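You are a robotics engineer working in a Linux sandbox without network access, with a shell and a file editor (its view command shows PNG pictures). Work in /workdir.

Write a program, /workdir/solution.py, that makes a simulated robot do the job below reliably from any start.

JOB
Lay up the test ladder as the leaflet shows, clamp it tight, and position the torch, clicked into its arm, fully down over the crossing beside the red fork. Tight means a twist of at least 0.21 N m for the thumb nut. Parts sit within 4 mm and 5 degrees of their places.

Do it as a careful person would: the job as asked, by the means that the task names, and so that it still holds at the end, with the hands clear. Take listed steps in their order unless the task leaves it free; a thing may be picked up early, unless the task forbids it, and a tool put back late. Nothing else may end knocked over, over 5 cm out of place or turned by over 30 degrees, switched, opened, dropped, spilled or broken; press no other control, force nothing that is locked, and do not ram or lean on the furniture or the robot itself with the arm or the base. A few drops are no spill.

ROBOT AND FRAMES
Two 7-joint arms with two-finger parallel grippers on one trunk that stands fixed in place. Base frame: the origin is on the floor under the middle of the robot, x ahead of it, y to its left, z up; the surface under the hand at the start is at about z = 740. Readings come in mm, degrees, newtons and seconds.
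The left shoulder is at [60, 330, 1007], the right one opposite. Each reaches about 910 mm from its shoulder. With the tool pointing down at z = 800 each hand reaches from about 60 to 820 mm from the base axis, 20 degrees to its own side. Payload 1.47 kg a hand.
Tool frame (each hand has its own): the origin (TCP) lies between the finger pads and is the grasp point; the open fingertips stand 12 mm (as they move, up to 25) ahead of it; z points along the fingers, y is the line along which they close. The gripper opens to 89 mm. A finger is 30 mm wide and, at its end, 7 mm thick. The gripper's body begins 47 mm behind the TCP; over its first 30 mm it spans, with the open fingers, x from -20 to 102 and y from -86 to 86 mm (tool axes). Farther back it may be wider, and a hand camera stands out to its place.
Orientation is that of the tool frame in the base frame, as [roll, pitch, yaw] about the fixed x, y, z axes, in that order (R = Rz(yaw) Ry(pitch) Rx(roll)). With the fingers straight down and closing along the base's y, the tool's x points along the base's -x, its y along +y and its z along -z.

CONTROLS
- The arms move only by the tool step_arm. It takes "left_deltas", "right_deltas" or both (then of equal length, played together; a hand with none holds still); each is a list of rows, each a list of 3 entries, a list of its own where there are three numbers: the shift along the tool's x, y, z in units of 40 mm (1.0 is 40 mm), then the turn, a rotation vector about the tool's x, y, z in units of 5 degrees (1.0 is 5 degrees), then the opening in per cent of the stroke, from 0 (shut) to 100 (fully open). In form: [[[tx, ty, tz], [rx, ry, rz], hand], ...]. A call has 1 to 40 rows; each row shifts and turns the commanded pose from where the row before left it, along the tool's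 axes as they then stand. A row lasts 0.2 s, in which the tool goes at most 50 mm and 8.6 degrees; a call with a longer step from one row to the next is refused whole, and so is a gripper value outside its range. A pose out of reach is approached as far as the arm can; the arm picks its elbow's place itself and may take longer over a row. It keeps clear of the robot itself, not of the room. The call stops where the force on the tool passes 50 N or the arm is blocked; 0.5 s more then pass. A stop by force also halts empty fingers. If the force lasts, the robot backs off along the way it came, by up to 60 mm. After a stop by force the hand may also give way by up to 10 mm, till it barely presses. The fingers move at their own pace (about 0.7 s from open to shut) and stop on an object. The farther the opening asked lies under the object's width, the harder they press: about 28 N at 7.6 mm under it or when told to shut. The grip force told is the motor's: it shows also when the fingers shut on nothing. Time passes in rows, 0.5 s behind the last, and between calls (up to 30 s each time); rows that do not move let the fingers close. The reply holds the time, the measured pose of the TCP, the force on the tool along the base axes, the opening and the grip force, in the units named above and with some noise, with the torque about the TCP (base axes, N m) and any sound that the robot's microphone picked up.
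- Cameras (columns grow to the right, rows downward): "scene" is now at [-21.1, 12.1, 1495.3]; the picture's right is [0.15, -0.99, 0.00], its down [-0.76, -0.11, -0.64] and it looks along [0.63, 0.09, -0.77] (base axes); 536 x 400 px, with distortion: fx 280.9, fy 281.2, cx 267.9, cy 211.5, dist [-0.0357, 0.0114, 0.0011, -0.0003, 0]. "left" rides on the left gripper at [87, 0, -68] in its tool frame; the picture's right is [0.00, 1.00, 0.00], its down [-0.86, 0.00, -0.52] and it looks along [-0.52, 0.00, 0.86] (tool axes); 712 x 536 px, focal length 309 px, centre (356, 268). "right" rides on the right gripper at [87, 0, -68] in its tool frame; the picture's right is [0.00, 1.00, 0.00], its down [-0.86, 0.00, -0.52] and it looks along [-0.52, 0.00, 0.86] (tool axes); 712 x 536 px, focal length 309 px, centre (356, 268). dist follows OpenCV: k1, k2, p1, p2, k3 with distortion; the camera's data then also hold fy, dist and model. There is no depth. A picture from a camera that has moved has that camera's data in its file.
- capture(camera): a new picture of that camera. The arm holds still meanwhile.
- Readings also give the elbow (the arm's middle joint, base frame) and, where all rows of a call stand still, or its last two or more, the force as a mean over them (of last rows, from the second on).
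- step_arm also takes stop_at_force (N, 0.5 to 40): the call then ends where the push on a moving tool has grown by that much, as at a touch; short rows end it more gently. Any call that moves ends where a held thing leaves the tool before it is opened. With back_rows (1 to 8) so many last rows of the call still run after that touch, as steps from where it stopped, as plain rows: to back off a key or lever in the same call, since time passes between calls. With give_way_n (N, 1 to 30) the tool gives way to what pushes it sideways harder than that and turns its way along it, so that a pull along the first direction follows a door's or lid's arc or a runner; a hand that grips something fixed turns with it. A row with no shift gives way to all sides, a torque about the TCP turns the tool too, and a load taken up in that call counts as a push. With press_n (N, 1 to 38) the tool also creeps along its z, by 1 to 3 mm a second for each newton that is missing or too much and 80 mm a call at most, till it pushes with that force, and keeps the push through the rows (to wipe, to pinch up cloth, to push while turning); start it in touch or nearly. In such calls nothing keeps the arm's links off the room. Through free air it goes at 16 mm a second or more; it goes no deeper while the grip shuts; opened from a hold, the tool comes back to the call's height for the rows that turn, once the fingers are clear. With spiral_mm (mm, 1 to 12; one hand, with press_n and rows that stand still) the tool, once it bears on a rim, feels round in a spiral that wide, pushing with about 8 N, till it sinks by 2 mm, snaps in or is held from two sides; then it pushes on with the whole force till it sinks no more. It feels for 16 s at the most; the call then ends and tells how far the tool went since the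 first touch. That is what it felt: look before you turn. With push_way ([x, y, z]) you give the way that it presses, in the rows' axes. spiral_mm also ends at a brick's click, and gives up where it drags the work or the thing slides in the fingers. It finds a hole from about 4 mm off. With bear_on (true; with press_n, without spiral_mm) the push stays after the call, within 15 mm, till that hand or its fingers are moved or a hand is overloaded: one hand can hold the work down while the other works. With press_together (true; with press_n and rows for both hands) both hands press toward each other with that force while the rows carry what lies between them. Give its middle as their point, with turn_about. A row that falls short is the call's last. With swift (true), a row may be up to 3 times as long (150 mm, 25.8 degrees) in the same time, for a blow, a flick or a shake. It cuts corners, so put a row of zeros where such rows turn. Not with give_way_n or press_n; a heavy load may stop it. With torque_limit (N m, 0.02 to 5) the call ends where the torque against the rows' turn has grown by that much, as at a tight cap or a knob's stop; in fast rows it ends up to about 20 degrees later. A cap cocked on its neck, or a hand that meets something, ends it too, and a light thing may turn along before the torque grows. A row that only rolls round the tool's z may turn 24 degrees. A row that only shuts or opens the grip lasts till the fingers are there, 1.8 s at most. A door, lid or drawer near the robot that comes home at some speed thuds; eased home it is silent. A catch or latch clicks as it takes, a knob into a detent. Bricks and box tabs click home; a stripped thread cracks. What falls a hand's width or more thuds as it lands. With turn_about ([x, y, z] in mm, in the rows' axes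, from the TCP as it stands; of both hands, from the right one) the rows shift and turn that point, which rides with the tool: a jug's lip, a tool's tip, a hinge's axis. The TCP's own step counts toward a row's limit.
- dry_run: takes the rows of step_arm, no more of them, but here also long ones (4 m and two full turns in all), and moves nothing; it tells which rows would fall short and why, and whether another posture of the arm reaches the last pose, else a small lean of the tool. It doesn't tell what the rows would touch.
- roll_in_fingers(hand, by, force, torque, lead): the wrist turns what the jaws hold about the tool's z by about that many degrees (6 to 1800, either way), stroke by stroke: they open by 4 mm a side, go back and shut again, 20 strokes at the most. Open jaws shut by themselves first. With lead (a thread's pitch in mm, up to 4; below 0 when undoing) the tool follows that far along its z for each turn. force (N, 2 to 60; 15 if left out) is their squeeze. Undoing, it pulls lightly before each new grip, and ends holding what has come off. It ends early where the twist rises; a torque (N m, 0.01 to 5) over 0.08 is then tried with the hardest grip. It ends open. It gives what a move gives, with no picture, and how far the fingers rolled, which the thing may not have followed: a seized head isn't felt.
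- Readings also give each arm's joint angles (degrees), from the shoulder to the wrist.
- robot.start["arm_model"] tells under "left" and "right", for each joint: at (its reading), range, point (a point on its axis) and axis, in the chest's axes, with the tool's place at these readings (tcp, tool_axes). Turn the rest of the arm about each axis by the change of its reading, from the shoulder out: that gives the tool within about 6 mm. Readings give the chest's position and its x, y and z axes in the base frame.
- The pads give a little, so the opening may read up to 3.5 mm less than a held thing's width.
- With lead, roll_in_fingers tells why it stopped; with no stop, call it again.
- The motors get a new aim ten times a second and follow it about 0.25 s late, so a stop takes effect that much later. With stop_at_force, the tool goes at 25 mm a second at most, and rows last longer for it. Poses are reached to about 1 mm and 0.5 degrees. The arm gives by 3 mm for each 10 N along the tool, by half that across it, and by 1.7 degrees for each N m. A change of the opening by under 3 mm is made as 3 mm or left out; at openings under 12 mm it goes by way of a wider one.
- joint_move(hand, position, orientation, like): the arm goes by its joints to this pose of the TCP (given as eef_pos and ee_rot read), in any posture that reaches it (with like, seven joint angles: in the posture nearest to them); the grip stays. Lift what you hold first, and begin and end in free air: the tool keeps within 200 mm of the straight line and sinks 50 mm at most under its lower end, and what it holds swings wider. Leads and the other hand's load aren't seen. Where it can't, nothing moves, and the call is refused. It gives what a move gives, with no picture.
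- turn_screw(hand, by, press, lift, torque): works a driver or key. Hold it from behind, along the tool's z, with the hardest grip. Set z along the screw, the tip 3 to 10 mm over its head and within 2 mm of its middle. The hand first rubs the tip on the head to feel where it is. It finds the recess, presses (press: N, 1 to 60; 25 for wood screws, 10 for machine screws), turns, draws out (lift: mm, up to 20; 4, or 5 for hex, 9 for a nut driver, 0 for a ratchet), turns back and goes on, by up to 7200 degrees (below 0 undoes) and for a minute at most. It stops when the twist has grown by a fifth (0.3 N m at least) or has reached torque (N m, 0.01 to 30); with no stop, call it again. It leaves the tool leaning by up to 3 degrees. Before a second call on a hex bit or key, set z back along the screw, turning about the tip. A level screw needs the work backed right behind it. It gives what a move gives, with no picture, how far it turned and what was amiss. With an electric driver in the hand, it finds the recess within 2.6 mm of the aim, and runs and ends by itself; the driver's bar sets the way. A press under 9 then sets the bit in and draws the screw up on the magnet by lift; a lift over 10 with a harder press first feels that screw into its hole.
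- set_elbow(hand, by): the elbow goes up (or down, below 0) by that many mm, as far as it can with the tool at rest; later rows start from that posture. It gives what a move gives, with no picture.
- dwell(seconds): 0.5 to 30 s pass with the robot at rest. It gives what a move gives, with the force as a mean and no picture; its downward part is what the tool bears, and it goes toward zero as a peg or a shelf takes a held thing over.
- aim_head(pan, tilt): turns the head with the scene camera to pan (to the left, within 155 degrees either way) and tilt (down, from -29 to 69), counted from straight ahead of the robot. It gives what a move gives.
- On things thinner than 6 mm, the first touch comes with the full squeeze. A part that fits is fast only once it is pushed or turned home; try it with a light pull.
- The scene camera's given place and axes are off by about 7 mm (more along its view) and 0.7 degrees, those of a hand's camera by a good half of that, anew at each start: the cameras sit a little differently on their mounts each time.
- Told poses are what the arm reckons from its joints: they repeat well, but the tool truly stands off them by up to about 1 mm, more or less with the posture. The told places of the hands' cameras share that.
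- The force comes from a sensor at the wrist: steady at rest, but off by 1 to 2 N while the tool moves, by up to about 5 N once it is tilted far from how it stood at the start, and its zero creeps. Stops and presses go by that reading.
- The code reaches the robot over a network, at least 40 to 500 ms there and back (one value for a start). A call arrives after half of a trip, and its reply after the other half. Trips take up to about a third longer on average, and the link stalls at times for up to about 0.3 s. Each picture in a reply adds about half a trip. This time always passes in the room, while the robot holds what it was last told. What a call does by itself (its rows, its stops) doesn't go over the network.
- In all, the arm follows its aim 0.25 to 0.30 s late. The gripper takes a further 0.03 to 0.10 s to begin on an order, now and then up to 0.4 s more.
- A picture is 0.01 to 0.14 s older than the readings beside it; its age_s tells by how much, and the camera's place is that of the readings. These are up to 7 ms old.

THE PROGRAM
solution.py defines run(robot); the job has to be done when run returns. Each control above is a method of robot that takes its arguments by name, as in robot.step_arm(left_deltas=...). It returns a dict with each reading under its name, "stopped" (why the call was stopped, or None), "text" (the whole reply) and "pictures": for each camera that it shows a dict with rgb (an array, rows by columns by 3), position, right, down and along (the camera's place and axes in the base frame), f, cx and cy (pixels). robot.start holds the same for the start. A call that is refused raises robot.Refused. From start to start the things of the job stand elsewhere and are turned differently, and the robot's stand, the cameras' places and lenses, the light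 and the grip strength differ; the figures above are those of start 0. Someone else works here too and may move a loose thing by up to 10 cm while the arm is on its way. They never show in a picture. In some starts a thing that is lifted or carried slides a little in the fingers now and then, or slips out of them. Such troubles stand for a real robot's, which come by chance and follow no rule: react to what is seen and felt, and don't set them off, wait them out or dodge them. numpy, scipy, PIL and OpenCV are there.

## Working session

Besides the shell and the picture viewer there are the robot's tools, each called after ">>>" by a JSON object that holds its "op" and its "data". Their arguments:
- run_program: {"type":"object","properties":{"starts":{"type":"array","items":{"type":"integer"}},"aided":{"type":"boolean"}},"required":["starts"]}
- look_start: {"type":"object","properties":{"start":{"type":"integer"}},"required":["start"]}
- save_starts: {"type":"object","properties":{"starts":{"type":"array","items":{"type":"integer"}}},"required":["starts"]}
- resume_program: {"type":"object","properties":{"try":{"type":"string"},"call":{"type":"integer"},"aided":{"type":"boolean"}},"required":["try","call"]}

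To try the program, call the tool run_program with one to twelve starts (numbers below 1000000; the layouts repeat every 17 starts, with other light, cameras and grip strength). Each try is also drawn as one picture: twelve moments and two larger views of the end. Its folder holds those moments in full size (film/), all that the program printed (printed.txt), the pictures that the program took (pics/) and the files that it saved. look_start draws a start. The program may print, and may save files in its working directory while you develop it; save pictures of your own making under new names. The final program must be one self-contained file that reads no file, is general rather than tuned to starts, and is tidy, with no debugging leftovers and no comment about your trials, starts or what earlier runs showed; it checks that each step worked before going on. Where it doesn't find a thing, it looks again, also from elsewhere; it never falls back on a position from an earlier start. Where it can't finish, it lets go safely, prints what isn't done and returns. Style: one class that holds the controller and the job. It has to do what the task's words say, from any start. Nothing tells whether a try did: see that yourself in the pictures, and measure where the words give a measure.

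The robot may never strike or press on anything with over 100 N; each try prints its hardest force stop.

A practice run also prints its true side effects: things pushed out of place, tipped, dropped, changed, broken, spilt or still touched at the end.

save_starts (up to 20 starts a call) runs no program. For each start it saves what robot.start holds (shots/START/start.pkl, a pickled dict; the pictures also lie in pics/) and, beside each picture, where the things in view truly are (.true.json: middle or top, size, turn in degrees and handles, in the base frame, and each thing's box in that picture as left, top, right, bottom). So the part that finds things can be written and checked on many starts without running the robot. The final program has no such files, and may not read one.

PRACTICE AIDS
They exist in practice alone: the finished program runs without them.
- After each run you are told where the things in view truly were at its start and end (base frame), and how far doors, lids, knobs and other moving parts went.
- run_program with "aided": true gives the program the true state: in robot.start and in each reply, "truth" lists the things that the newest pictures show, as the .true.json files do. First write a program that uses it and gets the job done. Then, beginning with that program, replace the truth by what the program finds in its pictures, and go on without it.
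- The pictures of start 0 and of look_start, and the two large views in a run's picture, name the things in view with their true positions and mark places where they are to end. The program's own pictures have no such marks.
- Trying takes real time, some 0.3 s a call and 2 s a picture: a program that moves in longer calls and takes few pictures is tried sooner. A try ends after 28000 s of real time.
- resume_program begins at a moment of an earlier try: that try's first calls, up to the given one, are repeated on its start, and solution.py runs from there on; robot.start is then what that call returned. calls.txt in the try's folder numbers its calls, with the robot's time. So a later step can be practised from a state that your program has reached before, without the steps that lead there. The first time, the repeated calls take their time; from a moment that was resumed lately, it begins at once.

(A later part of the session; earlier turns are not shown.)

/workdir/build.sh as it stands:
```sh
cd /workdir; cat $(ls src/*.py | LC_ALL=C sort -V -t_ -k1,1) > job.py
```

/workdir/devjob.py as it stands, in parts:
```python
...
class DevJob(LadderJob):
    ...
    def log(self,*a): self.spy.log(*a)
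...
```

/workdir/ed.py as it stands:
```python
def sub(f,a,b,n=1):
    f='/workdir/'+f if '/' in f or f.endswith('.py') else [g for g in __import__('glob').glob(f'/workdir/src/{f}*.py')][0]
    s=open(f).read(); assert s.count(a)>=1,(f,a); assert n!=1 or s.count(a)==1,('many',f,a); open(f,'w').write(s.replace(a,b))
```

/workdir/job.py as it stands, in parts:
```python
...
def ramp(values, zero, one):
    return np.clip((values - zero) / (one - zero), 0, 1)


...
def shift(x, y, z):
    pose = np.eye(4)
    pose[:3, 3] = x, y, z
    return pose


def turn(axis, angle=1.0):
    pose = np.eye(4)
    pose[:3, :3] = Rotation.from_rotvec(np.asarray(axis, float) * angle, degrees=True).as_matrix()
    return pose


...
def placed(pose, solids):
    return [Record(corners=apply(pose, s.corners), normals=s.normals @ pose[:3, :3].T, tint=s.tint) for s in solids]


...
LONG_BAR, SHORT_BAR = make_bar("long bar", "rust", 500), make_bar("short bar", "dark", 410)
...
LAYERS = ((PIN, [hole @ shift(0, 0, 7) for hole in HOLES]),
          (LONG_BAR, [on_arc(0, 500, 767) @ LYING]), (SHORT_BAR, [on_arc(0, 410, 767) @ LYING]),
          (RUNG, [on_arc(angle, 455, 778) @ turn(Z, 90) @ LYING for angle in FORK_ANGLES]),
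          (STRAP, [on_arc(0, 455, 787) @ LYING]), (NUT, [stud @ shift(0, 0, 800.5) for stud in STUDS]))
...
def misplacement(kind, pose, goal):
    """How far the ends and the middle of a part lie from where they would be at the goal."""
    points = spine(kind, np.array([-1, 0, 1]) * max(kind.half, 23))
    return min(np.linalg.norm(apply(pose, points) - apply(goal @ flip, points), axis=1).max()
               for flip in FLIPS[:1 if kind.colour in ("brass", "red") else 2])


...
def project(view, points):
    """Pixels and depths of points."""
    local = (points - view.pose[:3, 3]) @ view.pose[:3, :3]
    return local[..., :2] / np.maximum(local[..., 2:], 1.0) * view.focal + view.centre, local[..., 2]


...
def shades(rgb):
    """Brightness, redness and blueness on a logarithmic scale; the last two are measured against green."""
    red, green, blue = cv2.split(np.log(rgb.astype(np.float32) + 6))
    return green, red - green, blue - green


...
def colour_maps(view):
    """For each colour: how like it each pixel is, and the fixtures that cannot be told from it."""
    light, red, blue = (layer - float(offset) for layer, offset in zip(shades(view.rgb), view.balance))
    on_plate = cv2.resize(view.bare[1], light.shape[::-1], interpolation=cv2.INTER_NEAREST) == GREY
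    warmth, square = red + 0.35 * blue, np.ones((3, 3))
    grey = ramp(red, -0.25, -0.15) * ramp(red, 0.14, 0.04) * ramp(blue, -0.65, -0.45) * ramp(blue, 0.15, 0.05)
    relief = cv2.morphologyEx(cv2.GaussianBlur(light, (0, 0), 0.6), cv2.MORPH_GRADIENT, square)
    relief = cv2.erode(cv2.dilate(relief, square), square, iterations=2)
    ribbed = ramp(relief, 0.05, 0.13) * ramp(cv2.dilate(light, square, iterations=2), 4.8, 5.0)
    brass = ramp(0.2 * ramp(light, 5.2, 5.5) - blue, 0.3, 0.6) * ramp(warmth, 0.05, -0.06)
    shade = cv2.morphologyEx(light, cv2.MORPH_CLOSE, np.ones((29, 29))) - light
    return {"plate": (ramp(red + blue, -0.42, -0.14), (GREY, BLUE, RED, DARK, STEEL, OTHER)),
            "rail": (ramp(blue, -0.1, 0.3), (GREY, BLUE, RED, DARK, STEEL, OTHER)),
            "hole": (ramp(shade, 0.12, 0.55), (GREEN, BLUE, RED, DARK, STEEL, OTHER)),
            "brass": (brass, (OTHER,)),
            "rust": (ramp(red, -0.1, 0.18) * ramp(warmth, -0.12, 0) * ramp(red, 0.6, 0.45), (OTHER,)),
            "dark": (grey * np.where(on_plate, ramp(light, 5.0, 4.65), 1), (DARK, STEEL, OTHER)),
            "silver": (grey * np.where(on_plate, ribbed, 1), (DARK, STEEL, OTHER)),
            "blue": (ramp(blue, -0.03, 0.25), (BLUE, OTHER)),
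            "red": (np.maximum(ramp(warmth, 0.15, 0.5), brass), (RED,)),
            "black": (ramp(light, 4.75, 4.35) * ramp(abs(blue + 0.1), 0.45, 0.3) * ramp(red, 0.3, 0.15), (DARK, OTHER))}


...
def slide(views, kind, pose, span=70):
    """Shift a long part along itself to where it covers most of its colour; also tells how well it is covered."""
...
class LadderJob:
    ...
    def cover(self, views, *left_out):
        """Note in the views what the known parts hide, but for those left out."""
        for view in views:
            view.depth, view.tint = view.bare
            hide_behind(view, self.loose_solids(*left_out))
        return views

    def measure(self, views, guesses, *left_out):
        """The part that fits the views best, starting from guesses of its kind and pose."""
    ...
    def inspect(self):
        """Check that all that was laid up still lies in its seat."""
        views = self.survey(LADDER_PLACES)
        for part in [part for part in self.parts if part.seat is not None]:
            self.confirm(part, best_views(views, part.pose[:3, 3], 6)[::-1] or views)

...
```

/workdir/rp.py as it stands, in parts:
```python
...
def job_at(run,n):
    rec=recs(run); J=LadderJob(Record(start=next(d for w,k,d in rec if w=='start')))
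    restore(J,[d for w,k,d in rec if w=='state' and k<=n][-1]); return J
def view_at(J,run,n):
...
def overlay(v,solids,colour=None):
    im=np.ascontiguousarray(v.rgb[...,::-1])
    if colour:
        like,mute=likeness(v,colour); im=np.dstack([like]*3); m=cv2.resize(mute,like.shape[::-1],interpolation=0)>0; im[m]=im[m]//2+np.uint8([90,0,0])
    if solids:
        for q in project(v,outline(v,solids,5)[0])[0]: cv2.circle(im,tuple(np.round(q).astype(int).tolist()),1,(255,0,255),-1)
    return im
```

```bash
cd /workdir; grep -h 'confirm short bar.*S sc' runs/024_start{2,4,5,7,10,12}/log.txt | sed -e 's/ t=.*cpu=[0-9]*//' | cut -c1-120 | head -20; cat > s5.py <<'E'
from rp import *
import re
ims=[]
for s in (2,4,10):
    run=f'024_start{s}'; l=[l for l in open(f'runs/{run}/log.txt') if 'confirm short bar' in l and 'S sc' in l][0]
    n=int(re.search(r'\[(\d+), (\d+)\] true',l).group(2)); J=job_at(run,n); v=view_at(J,run,n)
    q=project(v,np.array([-61,0,767.]))[0].astype(int)
    def c(im): im=np.pad(im,((140,140),(140,140),(0,0))); return cv2.resize(im[q[1]+30:q[1]+250,q[0]+30:q[0]+250],None,fx=2,fy=2,interpolation=cv2.INTER_CUBIC)
    ims.append(np.vstack([c(overlay(v,None)),c(overlay(v,placed(LAYERS[2][1][0],SHORT_BAR.solids),'dark'))]))
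cv2.imwrite('o.png',np.hstack(ims))
E
python3 s5.py
```

```text
[238] confirm short bar[-61.0, 0.0, 767.0]z[0.0, -1.0, 0.0]S sc 9.00 moved 0.0 [235, 238] true-own [-1.1, -0.8, 0.3] til
[266] confirm short bar[-61.0, 0.0, 767.0]z[0.0, -1.0, 0.0]S sc 9.00 moved 0.0 [263, 266] true-own [0.3, -0.8, -0.2] til
[438] confirm short bar[-61.0, 0.0, 767.0]z[0.0, -1.0, 0.0]S sc 9.00 moved 0.0 [438, 435, 432] true-own [0.3, -0.8, -0.2
[471] confirm short bar[-61.0, 0.0, 767.0]z[0.0, -1.0, 0.0]S sc 9.00 moved 0.0 [468, 465] true-own [0.3, -0.8, -0.2] til
[247] confirm short bar[-61.0, 0.0, 767.0]z[0.0, -1.0, 0.0]S sc 9.00 moved 0.0 [244, 247] true-own [-0.5, 0.2, -0.1] til
[459] confirm short bar[-61.0, 0.0, 767.0]z[0.0, -1.0, 0.0]S sc 9.00 moved 0.0 [459, 456, 453] true-own [-0.5, 0.2, -0.1
[492] confirm short bar[-61.0, 0.0, 767.0]z[0.0, -1.0, 0.0]S sc 9.00 moved 0.0 [492, 489, 486] true-own [-0.5, 0.2, -0.1
[278] confirm short bar[-61.0, 0.0, 767.0]z[0.0, -1.0, 0.0]S sc 9.00 moved 0.0 [275, 278] true-own [-0.5, 0.4, 0.5] tilt
[469] confirm short bar[-61.0, 0.0, 767.0]z[0.0, -1.0, 0.0]S sc 9.00 moved 0.0 [466, 469, 463] true-own [-0.5, 0.4, 0.5]
[502] confirm short bar[-61.0, 0.0, 767.0]z[0.0, -1.0, 0.0]S sc 9.00 moved 0.0 [499, 502, 496] true-own [-0.5, 0.4, 0.5]
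[270] confirm short bar[-61.0, 0.0, 767.0]z[0.0, -1.0, 0.0]S sc 9.00 moved 0.0 [267, 270] true-own [0.1, -1.1, 0.3] tilt
[440] confirm short bar[-61.0, 0.0, 767.0]z[0.0, -1.0, 0.0]S sc 9.00 moved 0.0 [440, 433] true-own [0.6, 0.0, -0.4] tilt
[489] confirm short bar[-61.0, 0.0, 767.0]z[0.0, -1.0, 0.0]S sc 9.00 moved 0.0 [482, 489] true-own [0.6, 0.0, -0.4] tilt
[579] confirm short bar[-61.0, 0.0, 767.0]z[0.0, -1.0, 0.0]S sc 9.00 moved 0.0 [568, 571, 579] true-own [0.6, 0.0, -0.4]
[617] confirm short bar[-61.0, 0.0, 767.0]z[0.0, -1.0, 0.0]S sc 9.00 moved 0.0 [610, 617] true-own [0.6, 0.0, -0.4] tilt
[754] confirm short bar[-61.0, 0.0, 767.0]z[0.0, -1.0, 0.0]S sc 9.00 moved 0.0 [744, 747, 754] true-own [0.6, 0.0, -0.4]
[793] confirm short bar[-61.0, 0.0, 767.0]z[0.0, -1.0, 0.0]S sc 9.00 moved 0.0 [785, 793] true-own [0.6, 0.0, -0.4] tilt
[868] confirm short bar[-61.0, 0.0, 767.0]z[0.0, -1.0, 0.0]S sc 9.00 moved 0.0 [857, 860, 868] true-own [0.6, 0.0, -0.4]
[905] confirm short bar[-61.0, 0.0, 767.0]z[0.0, -1.0, 0.0]S sc 9.00 moved 0.0 [897, 905] true-own [0.6, 0.0, -0.4] tilt
[1016] confirm short bar[-61.0, 0.0, 767.0]z[0.0, -1.0, 0.0]S sc 9.00 moved 0.0 [1006, 1009, 1016] true-own [0.6, 0.0, -
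```

View /workdir/o.png

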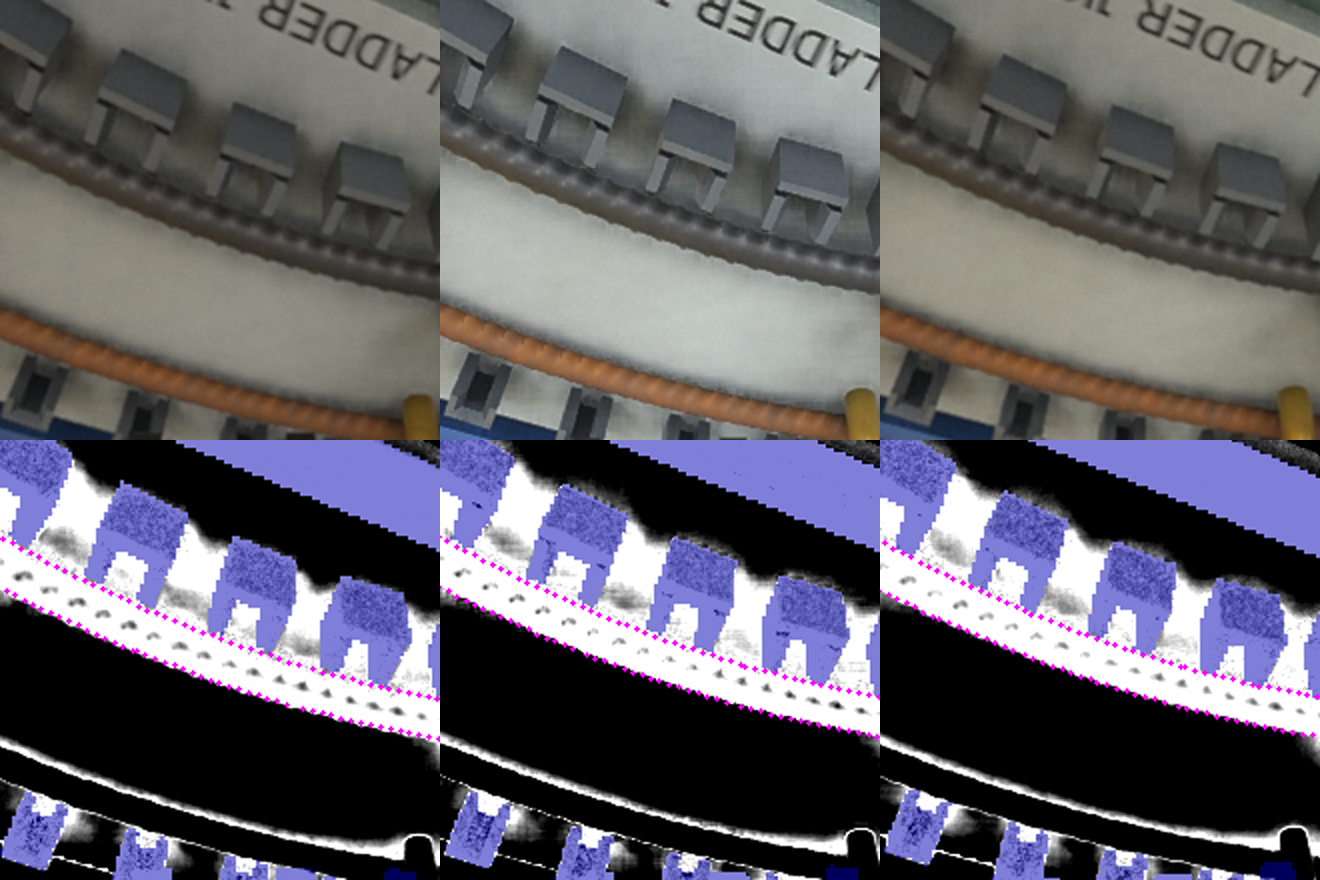

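```bash
cd /workdir; python3 - <<'E'
from ed import sub
sub('b1','''        return Record(points=points, normals=normals, pixels=pixels, offsets=nothing, strength=nothing, borne=nothing)''','''        return Record(points=points, normals=normals, pixels=pixels, offsets=nothing, strength=nothing,
                      borne=nothing, due=nothing)''')
sub('b1','''    return Record(points=points, normals=normals, pixels=pixels + normals * offsets[:, None], offsets=offsets,
                  strength=strength, borne=strength * np.exp(-(offsets / slack) ** 2))''','''    in_shadow = (colour in ("dark", "black")) * ramp(profiles[:, reach + 1:reach + 8].min(1), 0.3, 0.7)
    return Record(points=points, normals=normals, pixels=pixels + normals * offsets[:, None], offsets=offsets,
                  strength=strength, borne=strength * np.exp(-(offsets / slack) ** 2), due=1 - 0.75 * in_shadow)''')
sub('b2','''    """The share of the expected outline that the pictures bear out."""
    return sum(edges.borne.sum() for edges in edge_sets) / (5 + sum(len(edges.borne) for edges in edge_sets))''','''    """The share of the expected outline that the pictures bear out; little is due where dark borders on shadow."""
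    return sum(edges.borne.sum() for edges in edge_sets) / (5 + sum(edges.due.sum() for edges in edge_sets))''')
E
sh build.sh; cat > s5.py <<'E'
from rp import *
import re
rng=np.random.default_rng(0); seat=LAYERS[2][1][0]
for s in (2,4,10,5):
    run=f'024_start{s}'
    for l in [l for l in open(f'runs/{run}/log.txt') if 'confirm short bar' in l and 'S sc' in l][:3]:
        ns=eval(re.search(r'(\[[\d, ]+\]) true',l).group(1)); J=job_at(run,max(ns)); part=next(p for p in J.parts if p.kind is SHORT_BAR)
        vs=J.cover([view_at(J,run,n) for n in ns],part); out=[]
        for k in range(4):
            g=shift(*(k>0)*rng.normal(0,(4,8,2)))@seat@turn(Y,(k>0)*rng.normal(0,2))
            f=J.measure(vs,[(SHORT_BAR,g)],part); out.append(f'{f.score:.2f}/{misplacement(SHORT_BAR,f.pose,seat):.1f}')
        f=J.measure(vs,[(SHORT_BAR,shift(30,0,0)@seat)],part)
        print(run,ns,out,'far',round(f.score,2),round(misplacement(SHORT_BAR,f.pose,seat),1),'cov',round(slide(vs,SHORT_BAR,seat,0)[1],2))
# seat empty
for s in (2,4,10,5):
    run=f'024_start{s}'
    l=[l for l in open(f'runs/{run}/log.txt') if 'confirm long bar' in l and 'S sc' in l][0]
    ns=eval(re.search(r'(\[[\d, ]+\]) true',l).group(1)); J=job_at(run,max(ns)+1); part=next(p for p in J.parts if p.kind is SHORT_BAR)
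    vs=J.cover([view_at(J,run,n) for n in ns],part); f=J.measure(vs,[(SHORT_BAR,seat)],part); print('empty',round(f.score,2),round(misplacement(SHORT_BAR,f.pose,seat),1),'cov',round(slide(vs,SHORT_BAR,seat,0)[1],2))
E
python3 s5.py
```

```text
024_start2 [235, 238] ['0.31/12.0', '0.30/12.2', '0.31/11.9', '0.62/22.0'] far -0.0 85.3 cov 0.88
024_start4 [263, 266] ['0.19/13.0', '0.18/13.7', '0.19/13.1', '0.19/13.4'] far -0.0 80.4 cov 0.89
024_start4 [438, 435, 432] ['-0.01/21.1', '0.04/20.9', '0.01/21.5', '0.04/21.3'] far -0.07 40.5 cov 0.93
024_start4 [468, 465] ['0.34/8.6', '0.41/11.1', '0.17/11.7', '0.42/13.5'] far -0.14 32.9 cov 0.99
024_start10 [275, 278] ['0.28/11.1', '0.28/11.1', '0.28/11.2', '0.76/1.2'] far -0.0 83.9 cov 0.92
024_start10 [466, 469, 463] ['0.26/16.5', '0.27/15.7', '0.24/15.4', '0.22/14.6'] far -0.0 25.9 cov 0.98
024_start10 [499, 502, 496] ['0.13/9.2', '0.02/15.2', '0.09/8.8', '0.14/17.8'] far -0.3 41.3 cov 0.96
024_start5 [244, 247] ['0.43/15.1', '0.43/14.7', '0.37/27.2', '0.38/26.3'] far -0.0 61.2 cov 0.74
024_start5 [459, 456, 453] ['0.06/10.1', '0.25/10.3', '0.23/9.8', '0.03/10.8'] far -0.03 39.2 cov 0.93
024_start5 [492, 489, 486] ['-0.13/18.0', '-0.12/20.1', '-0.11/15.8', '-0.13/11.9'] far -0.33 54.0 cov 0.93
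empty -0.0 78.5 cov 0.03
empty -0.07 84.2 cov 0.02
empty -0.06 81.0 cov 0.02
empty 0.0 25.6 cov 0.02
```

```bash
cd /workdir; cat > s6.py <<'E'
from rp import *
import re
ims=[]
for s,i in ((2,0),(4,0),(10,1),(5,1)):
    run=f'024_start{s}'; l=[l for l in open(f'runs/{run}/log.txt') if 'confirm short bar' in l and 'S sc' in l][i]
    n=eval(re.search(r'(\[[\d, ]+\]) true',l).group(1))[-1]; J=job_at(run,n); v=view_at(J,run,n)
    q=project(v,np.array([-61,0,767.]))[0].astype(int)
    def c(im): im=np.pad(im,((140,140),(140,140))); return cv2.resize(im[q[1]+60:q[1]+220,q[0]+60:q[0]+220],None,fx=2,fy=2,interpolation=cv2.INTER_CUBIC)
    l,r,b=(a-o for a,o in zip(shades(v.rgb),v.balance))
    ims.append(np.vstack([c((255*ramp(x,lo,hi)).astype(np.uint8)) for x,lo,hi in ((l,3.9,5.2),(r,-0.25,0.1),(b,-0.3,0.1))]))
cv2.imwrite('o.png',np.hstack(ims))
E
python3 s6.py
```

```text
(no output)
```

View /workdir/o.png

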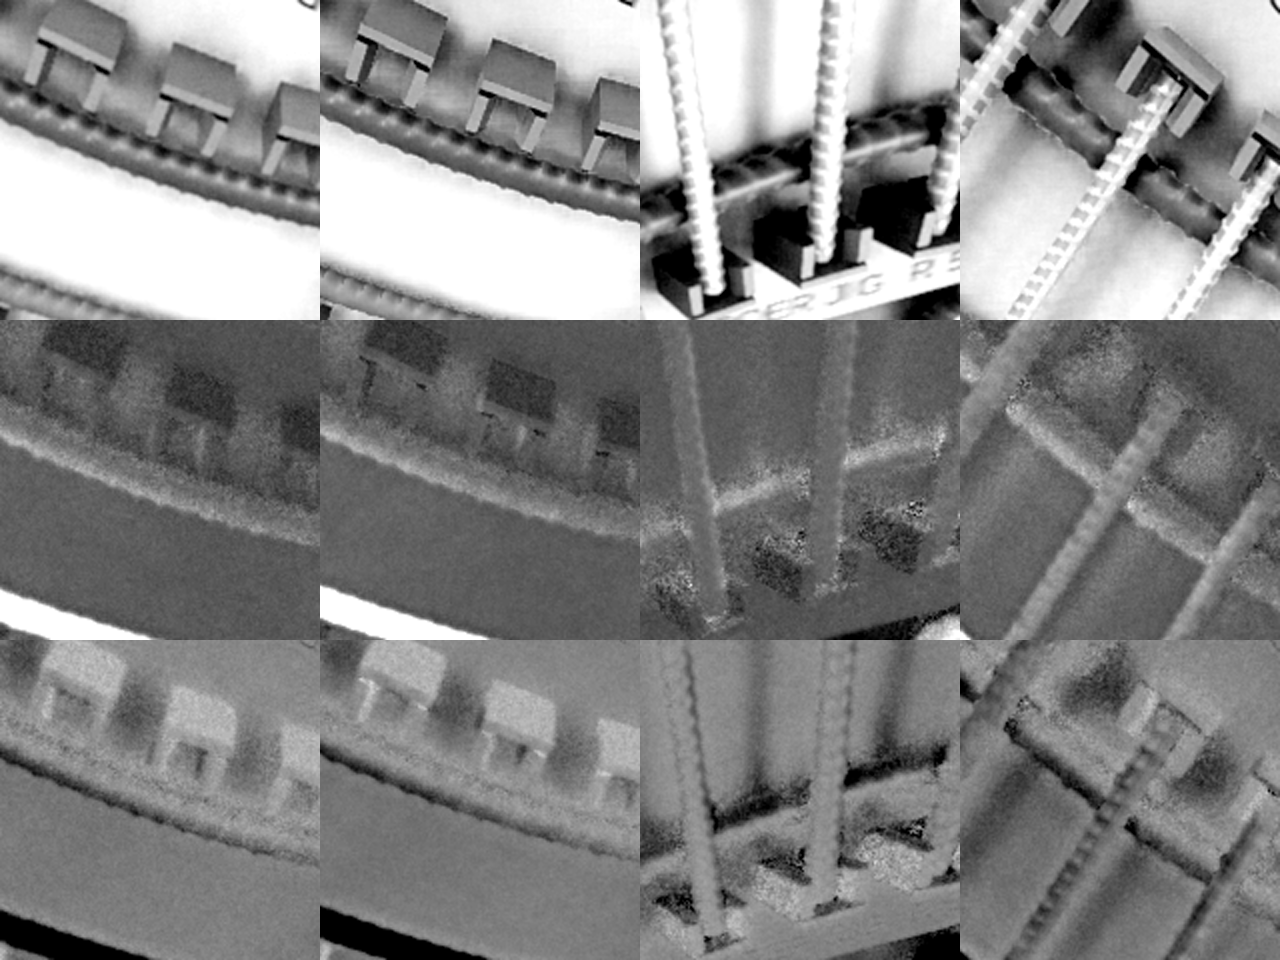

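```bash
cd /workdir; cat > s5.py <<'E'
from rp import *
import re,job,inspect
rng=np.random.default_rng(0); seat=LAYERS[2][1][0]
src=inspect.getsource(job.colour_maps)
sets=[]
for s in (2,4,10,5,12):
    run=f'024_start{s}'
    for l in [l for l in open(f'runs/{run}/log.txt') if 'confirm short bar' in l and 'S sc' in l][:3]:
        ns=eval(re.search(r'(\[[\d, ]+\]) true',l).group(1)); J=job_at(run,max(ns)); part=next(p for p in J.parts if p.kind is SHORT_BAR)
        sets.append((J,part,J.cover([view_at(J,run,n) for n in ns],part)))
for a,b in ((5.0,4.65),(5.05,4.3),(4.9,4.5),(4.8,4.4),(5.1,4.8)):
    exec(src.replace('ramp(light, 5.0, 4.65)',f'ramp(light, {a}, {b})'),vars(job)); out=[];out2=[];out3=[]
    for J,part,vs in sets:
        for v in vs: v.maps={}
        sp=(1.5,1.5,1.5,.1,.1,.1)
        p,s=fit(vs,SHORT_BAR,seat,(4,2.5,1.5,1.5),sp); out.append(f'{s:.2f}/{misplacement(SHORT_BAR,p,seat):.0f}')
        p,s=fit(vs,SHORT_BAR,seat@turn(X,3.5)@shift(0,7,0),(4,2.5,1.5,1.5),sp); out2.append(f'{s:.2f}')
        f=J.measure(vs,[(SHORT_BAR,seat)],part); out3.append(f'{f.score:.2f}/{misplacement(SHORT_BAR,f.pose,seat):.0f}')
    print(a,b,*out); print('   wrong',*out2); print('   free',*out3)
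E
python3 s5.py
```

```text
5.0 4.65 0.62/2 0.69/1 0.27/0 0.16/0 0.66/1 0.27/5 0.18/1 0.73/1 0.36/1 0.21/0 0.64/1 0.23/1 0.22/0
   wrong 0.20 0.23 0.17 0.16 0.22 0.17 0.15 0.32 0.16 0.14 0.23 0.20 0.10
   free 0.31/12 0.19/13 -0.01/21 0.34/9 0.28/11 0.26/17 0.13/9 0.43/15 0.06/10 -0.13/18 0.46/12 -0.61/51 0.08/23
5.05 4.3 0.75/1 0.73/1 0.57/1 0.21/0 0.69/1 0.41/4 0.25/1 0.69/1 0.60/1 0.55/1 0.70/1 0.51/0 0.25/0
   wrong 0.25 0.25 0.29 0.24 0.25 0.20 0.18 0.29 0.31 0.24 0.23 0.29 0.22
   free 0.85/1 0.28/16 0.07/22 0.00/15 0.37/8 0.13/16 0.20/9 0.16/44 0.38/11 0.36/12 0.37/12 0.30/23 0.25/18
4.9 4.5 0.76/1 0.78/1 0.50/1 0.26/1 0.77/1 0.59/5 0.24/1 0.76/1 0.57/1 0.46/1 0.74/1 0.45/0 0.29/0
   wrong 0.31 0.34 0.18 0.24 0.34 0.26 0.18 0.36 0.25 0.19 0.33 0.22 0.20
   free 0.26/14 0.48/13 0.26/10 0.42/8 0.54/8 0.29/18 0.10/20 0.22/72 0.30/10 0.21/10 0.50/15 0.04/39 0.02/17
4.8 4.4 0.79/0 0.78/1 0.60/1 0.25/1 0.75/2 0.51/4 0.29/3 0.74/2 0.63/1 0.60/2 0.75/1 0.59/0 0.26/1
   wrong 0.35 0.34 0.32 0.30 0.35 0.24 0.20 0.32 0.35 0.28 0.35 0.34 0.23
   free 0.20/65 0.15/65 0.10/20 0.23/9 0.18/72 0.23/14 0.29/9 0.04/70 0.21/14 0.07/48 0.31/12 0.31/53 0.23/16
5.1 4.8 0.54/1 0.57/1 0.10/0 0.06/1 0.52/4 0.12/0 0.08/0 0.63/1 0.22/1 0.09/0 0.48/1 0.08/0 0.15/1
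   wrong 0.19 0.10 0.17 0.11 0.13 0.14 0.12 0.26 0.12 0.11 0.18 0.11 0.09
   free 0.64/1 0.23/10 0.21/17 -0.14/13 0.57/4 0.10/10 -0.26/18 0.33/10 -0.10/15 -0.24/16 0.58/1 -0.70/77 -0.35/17
```

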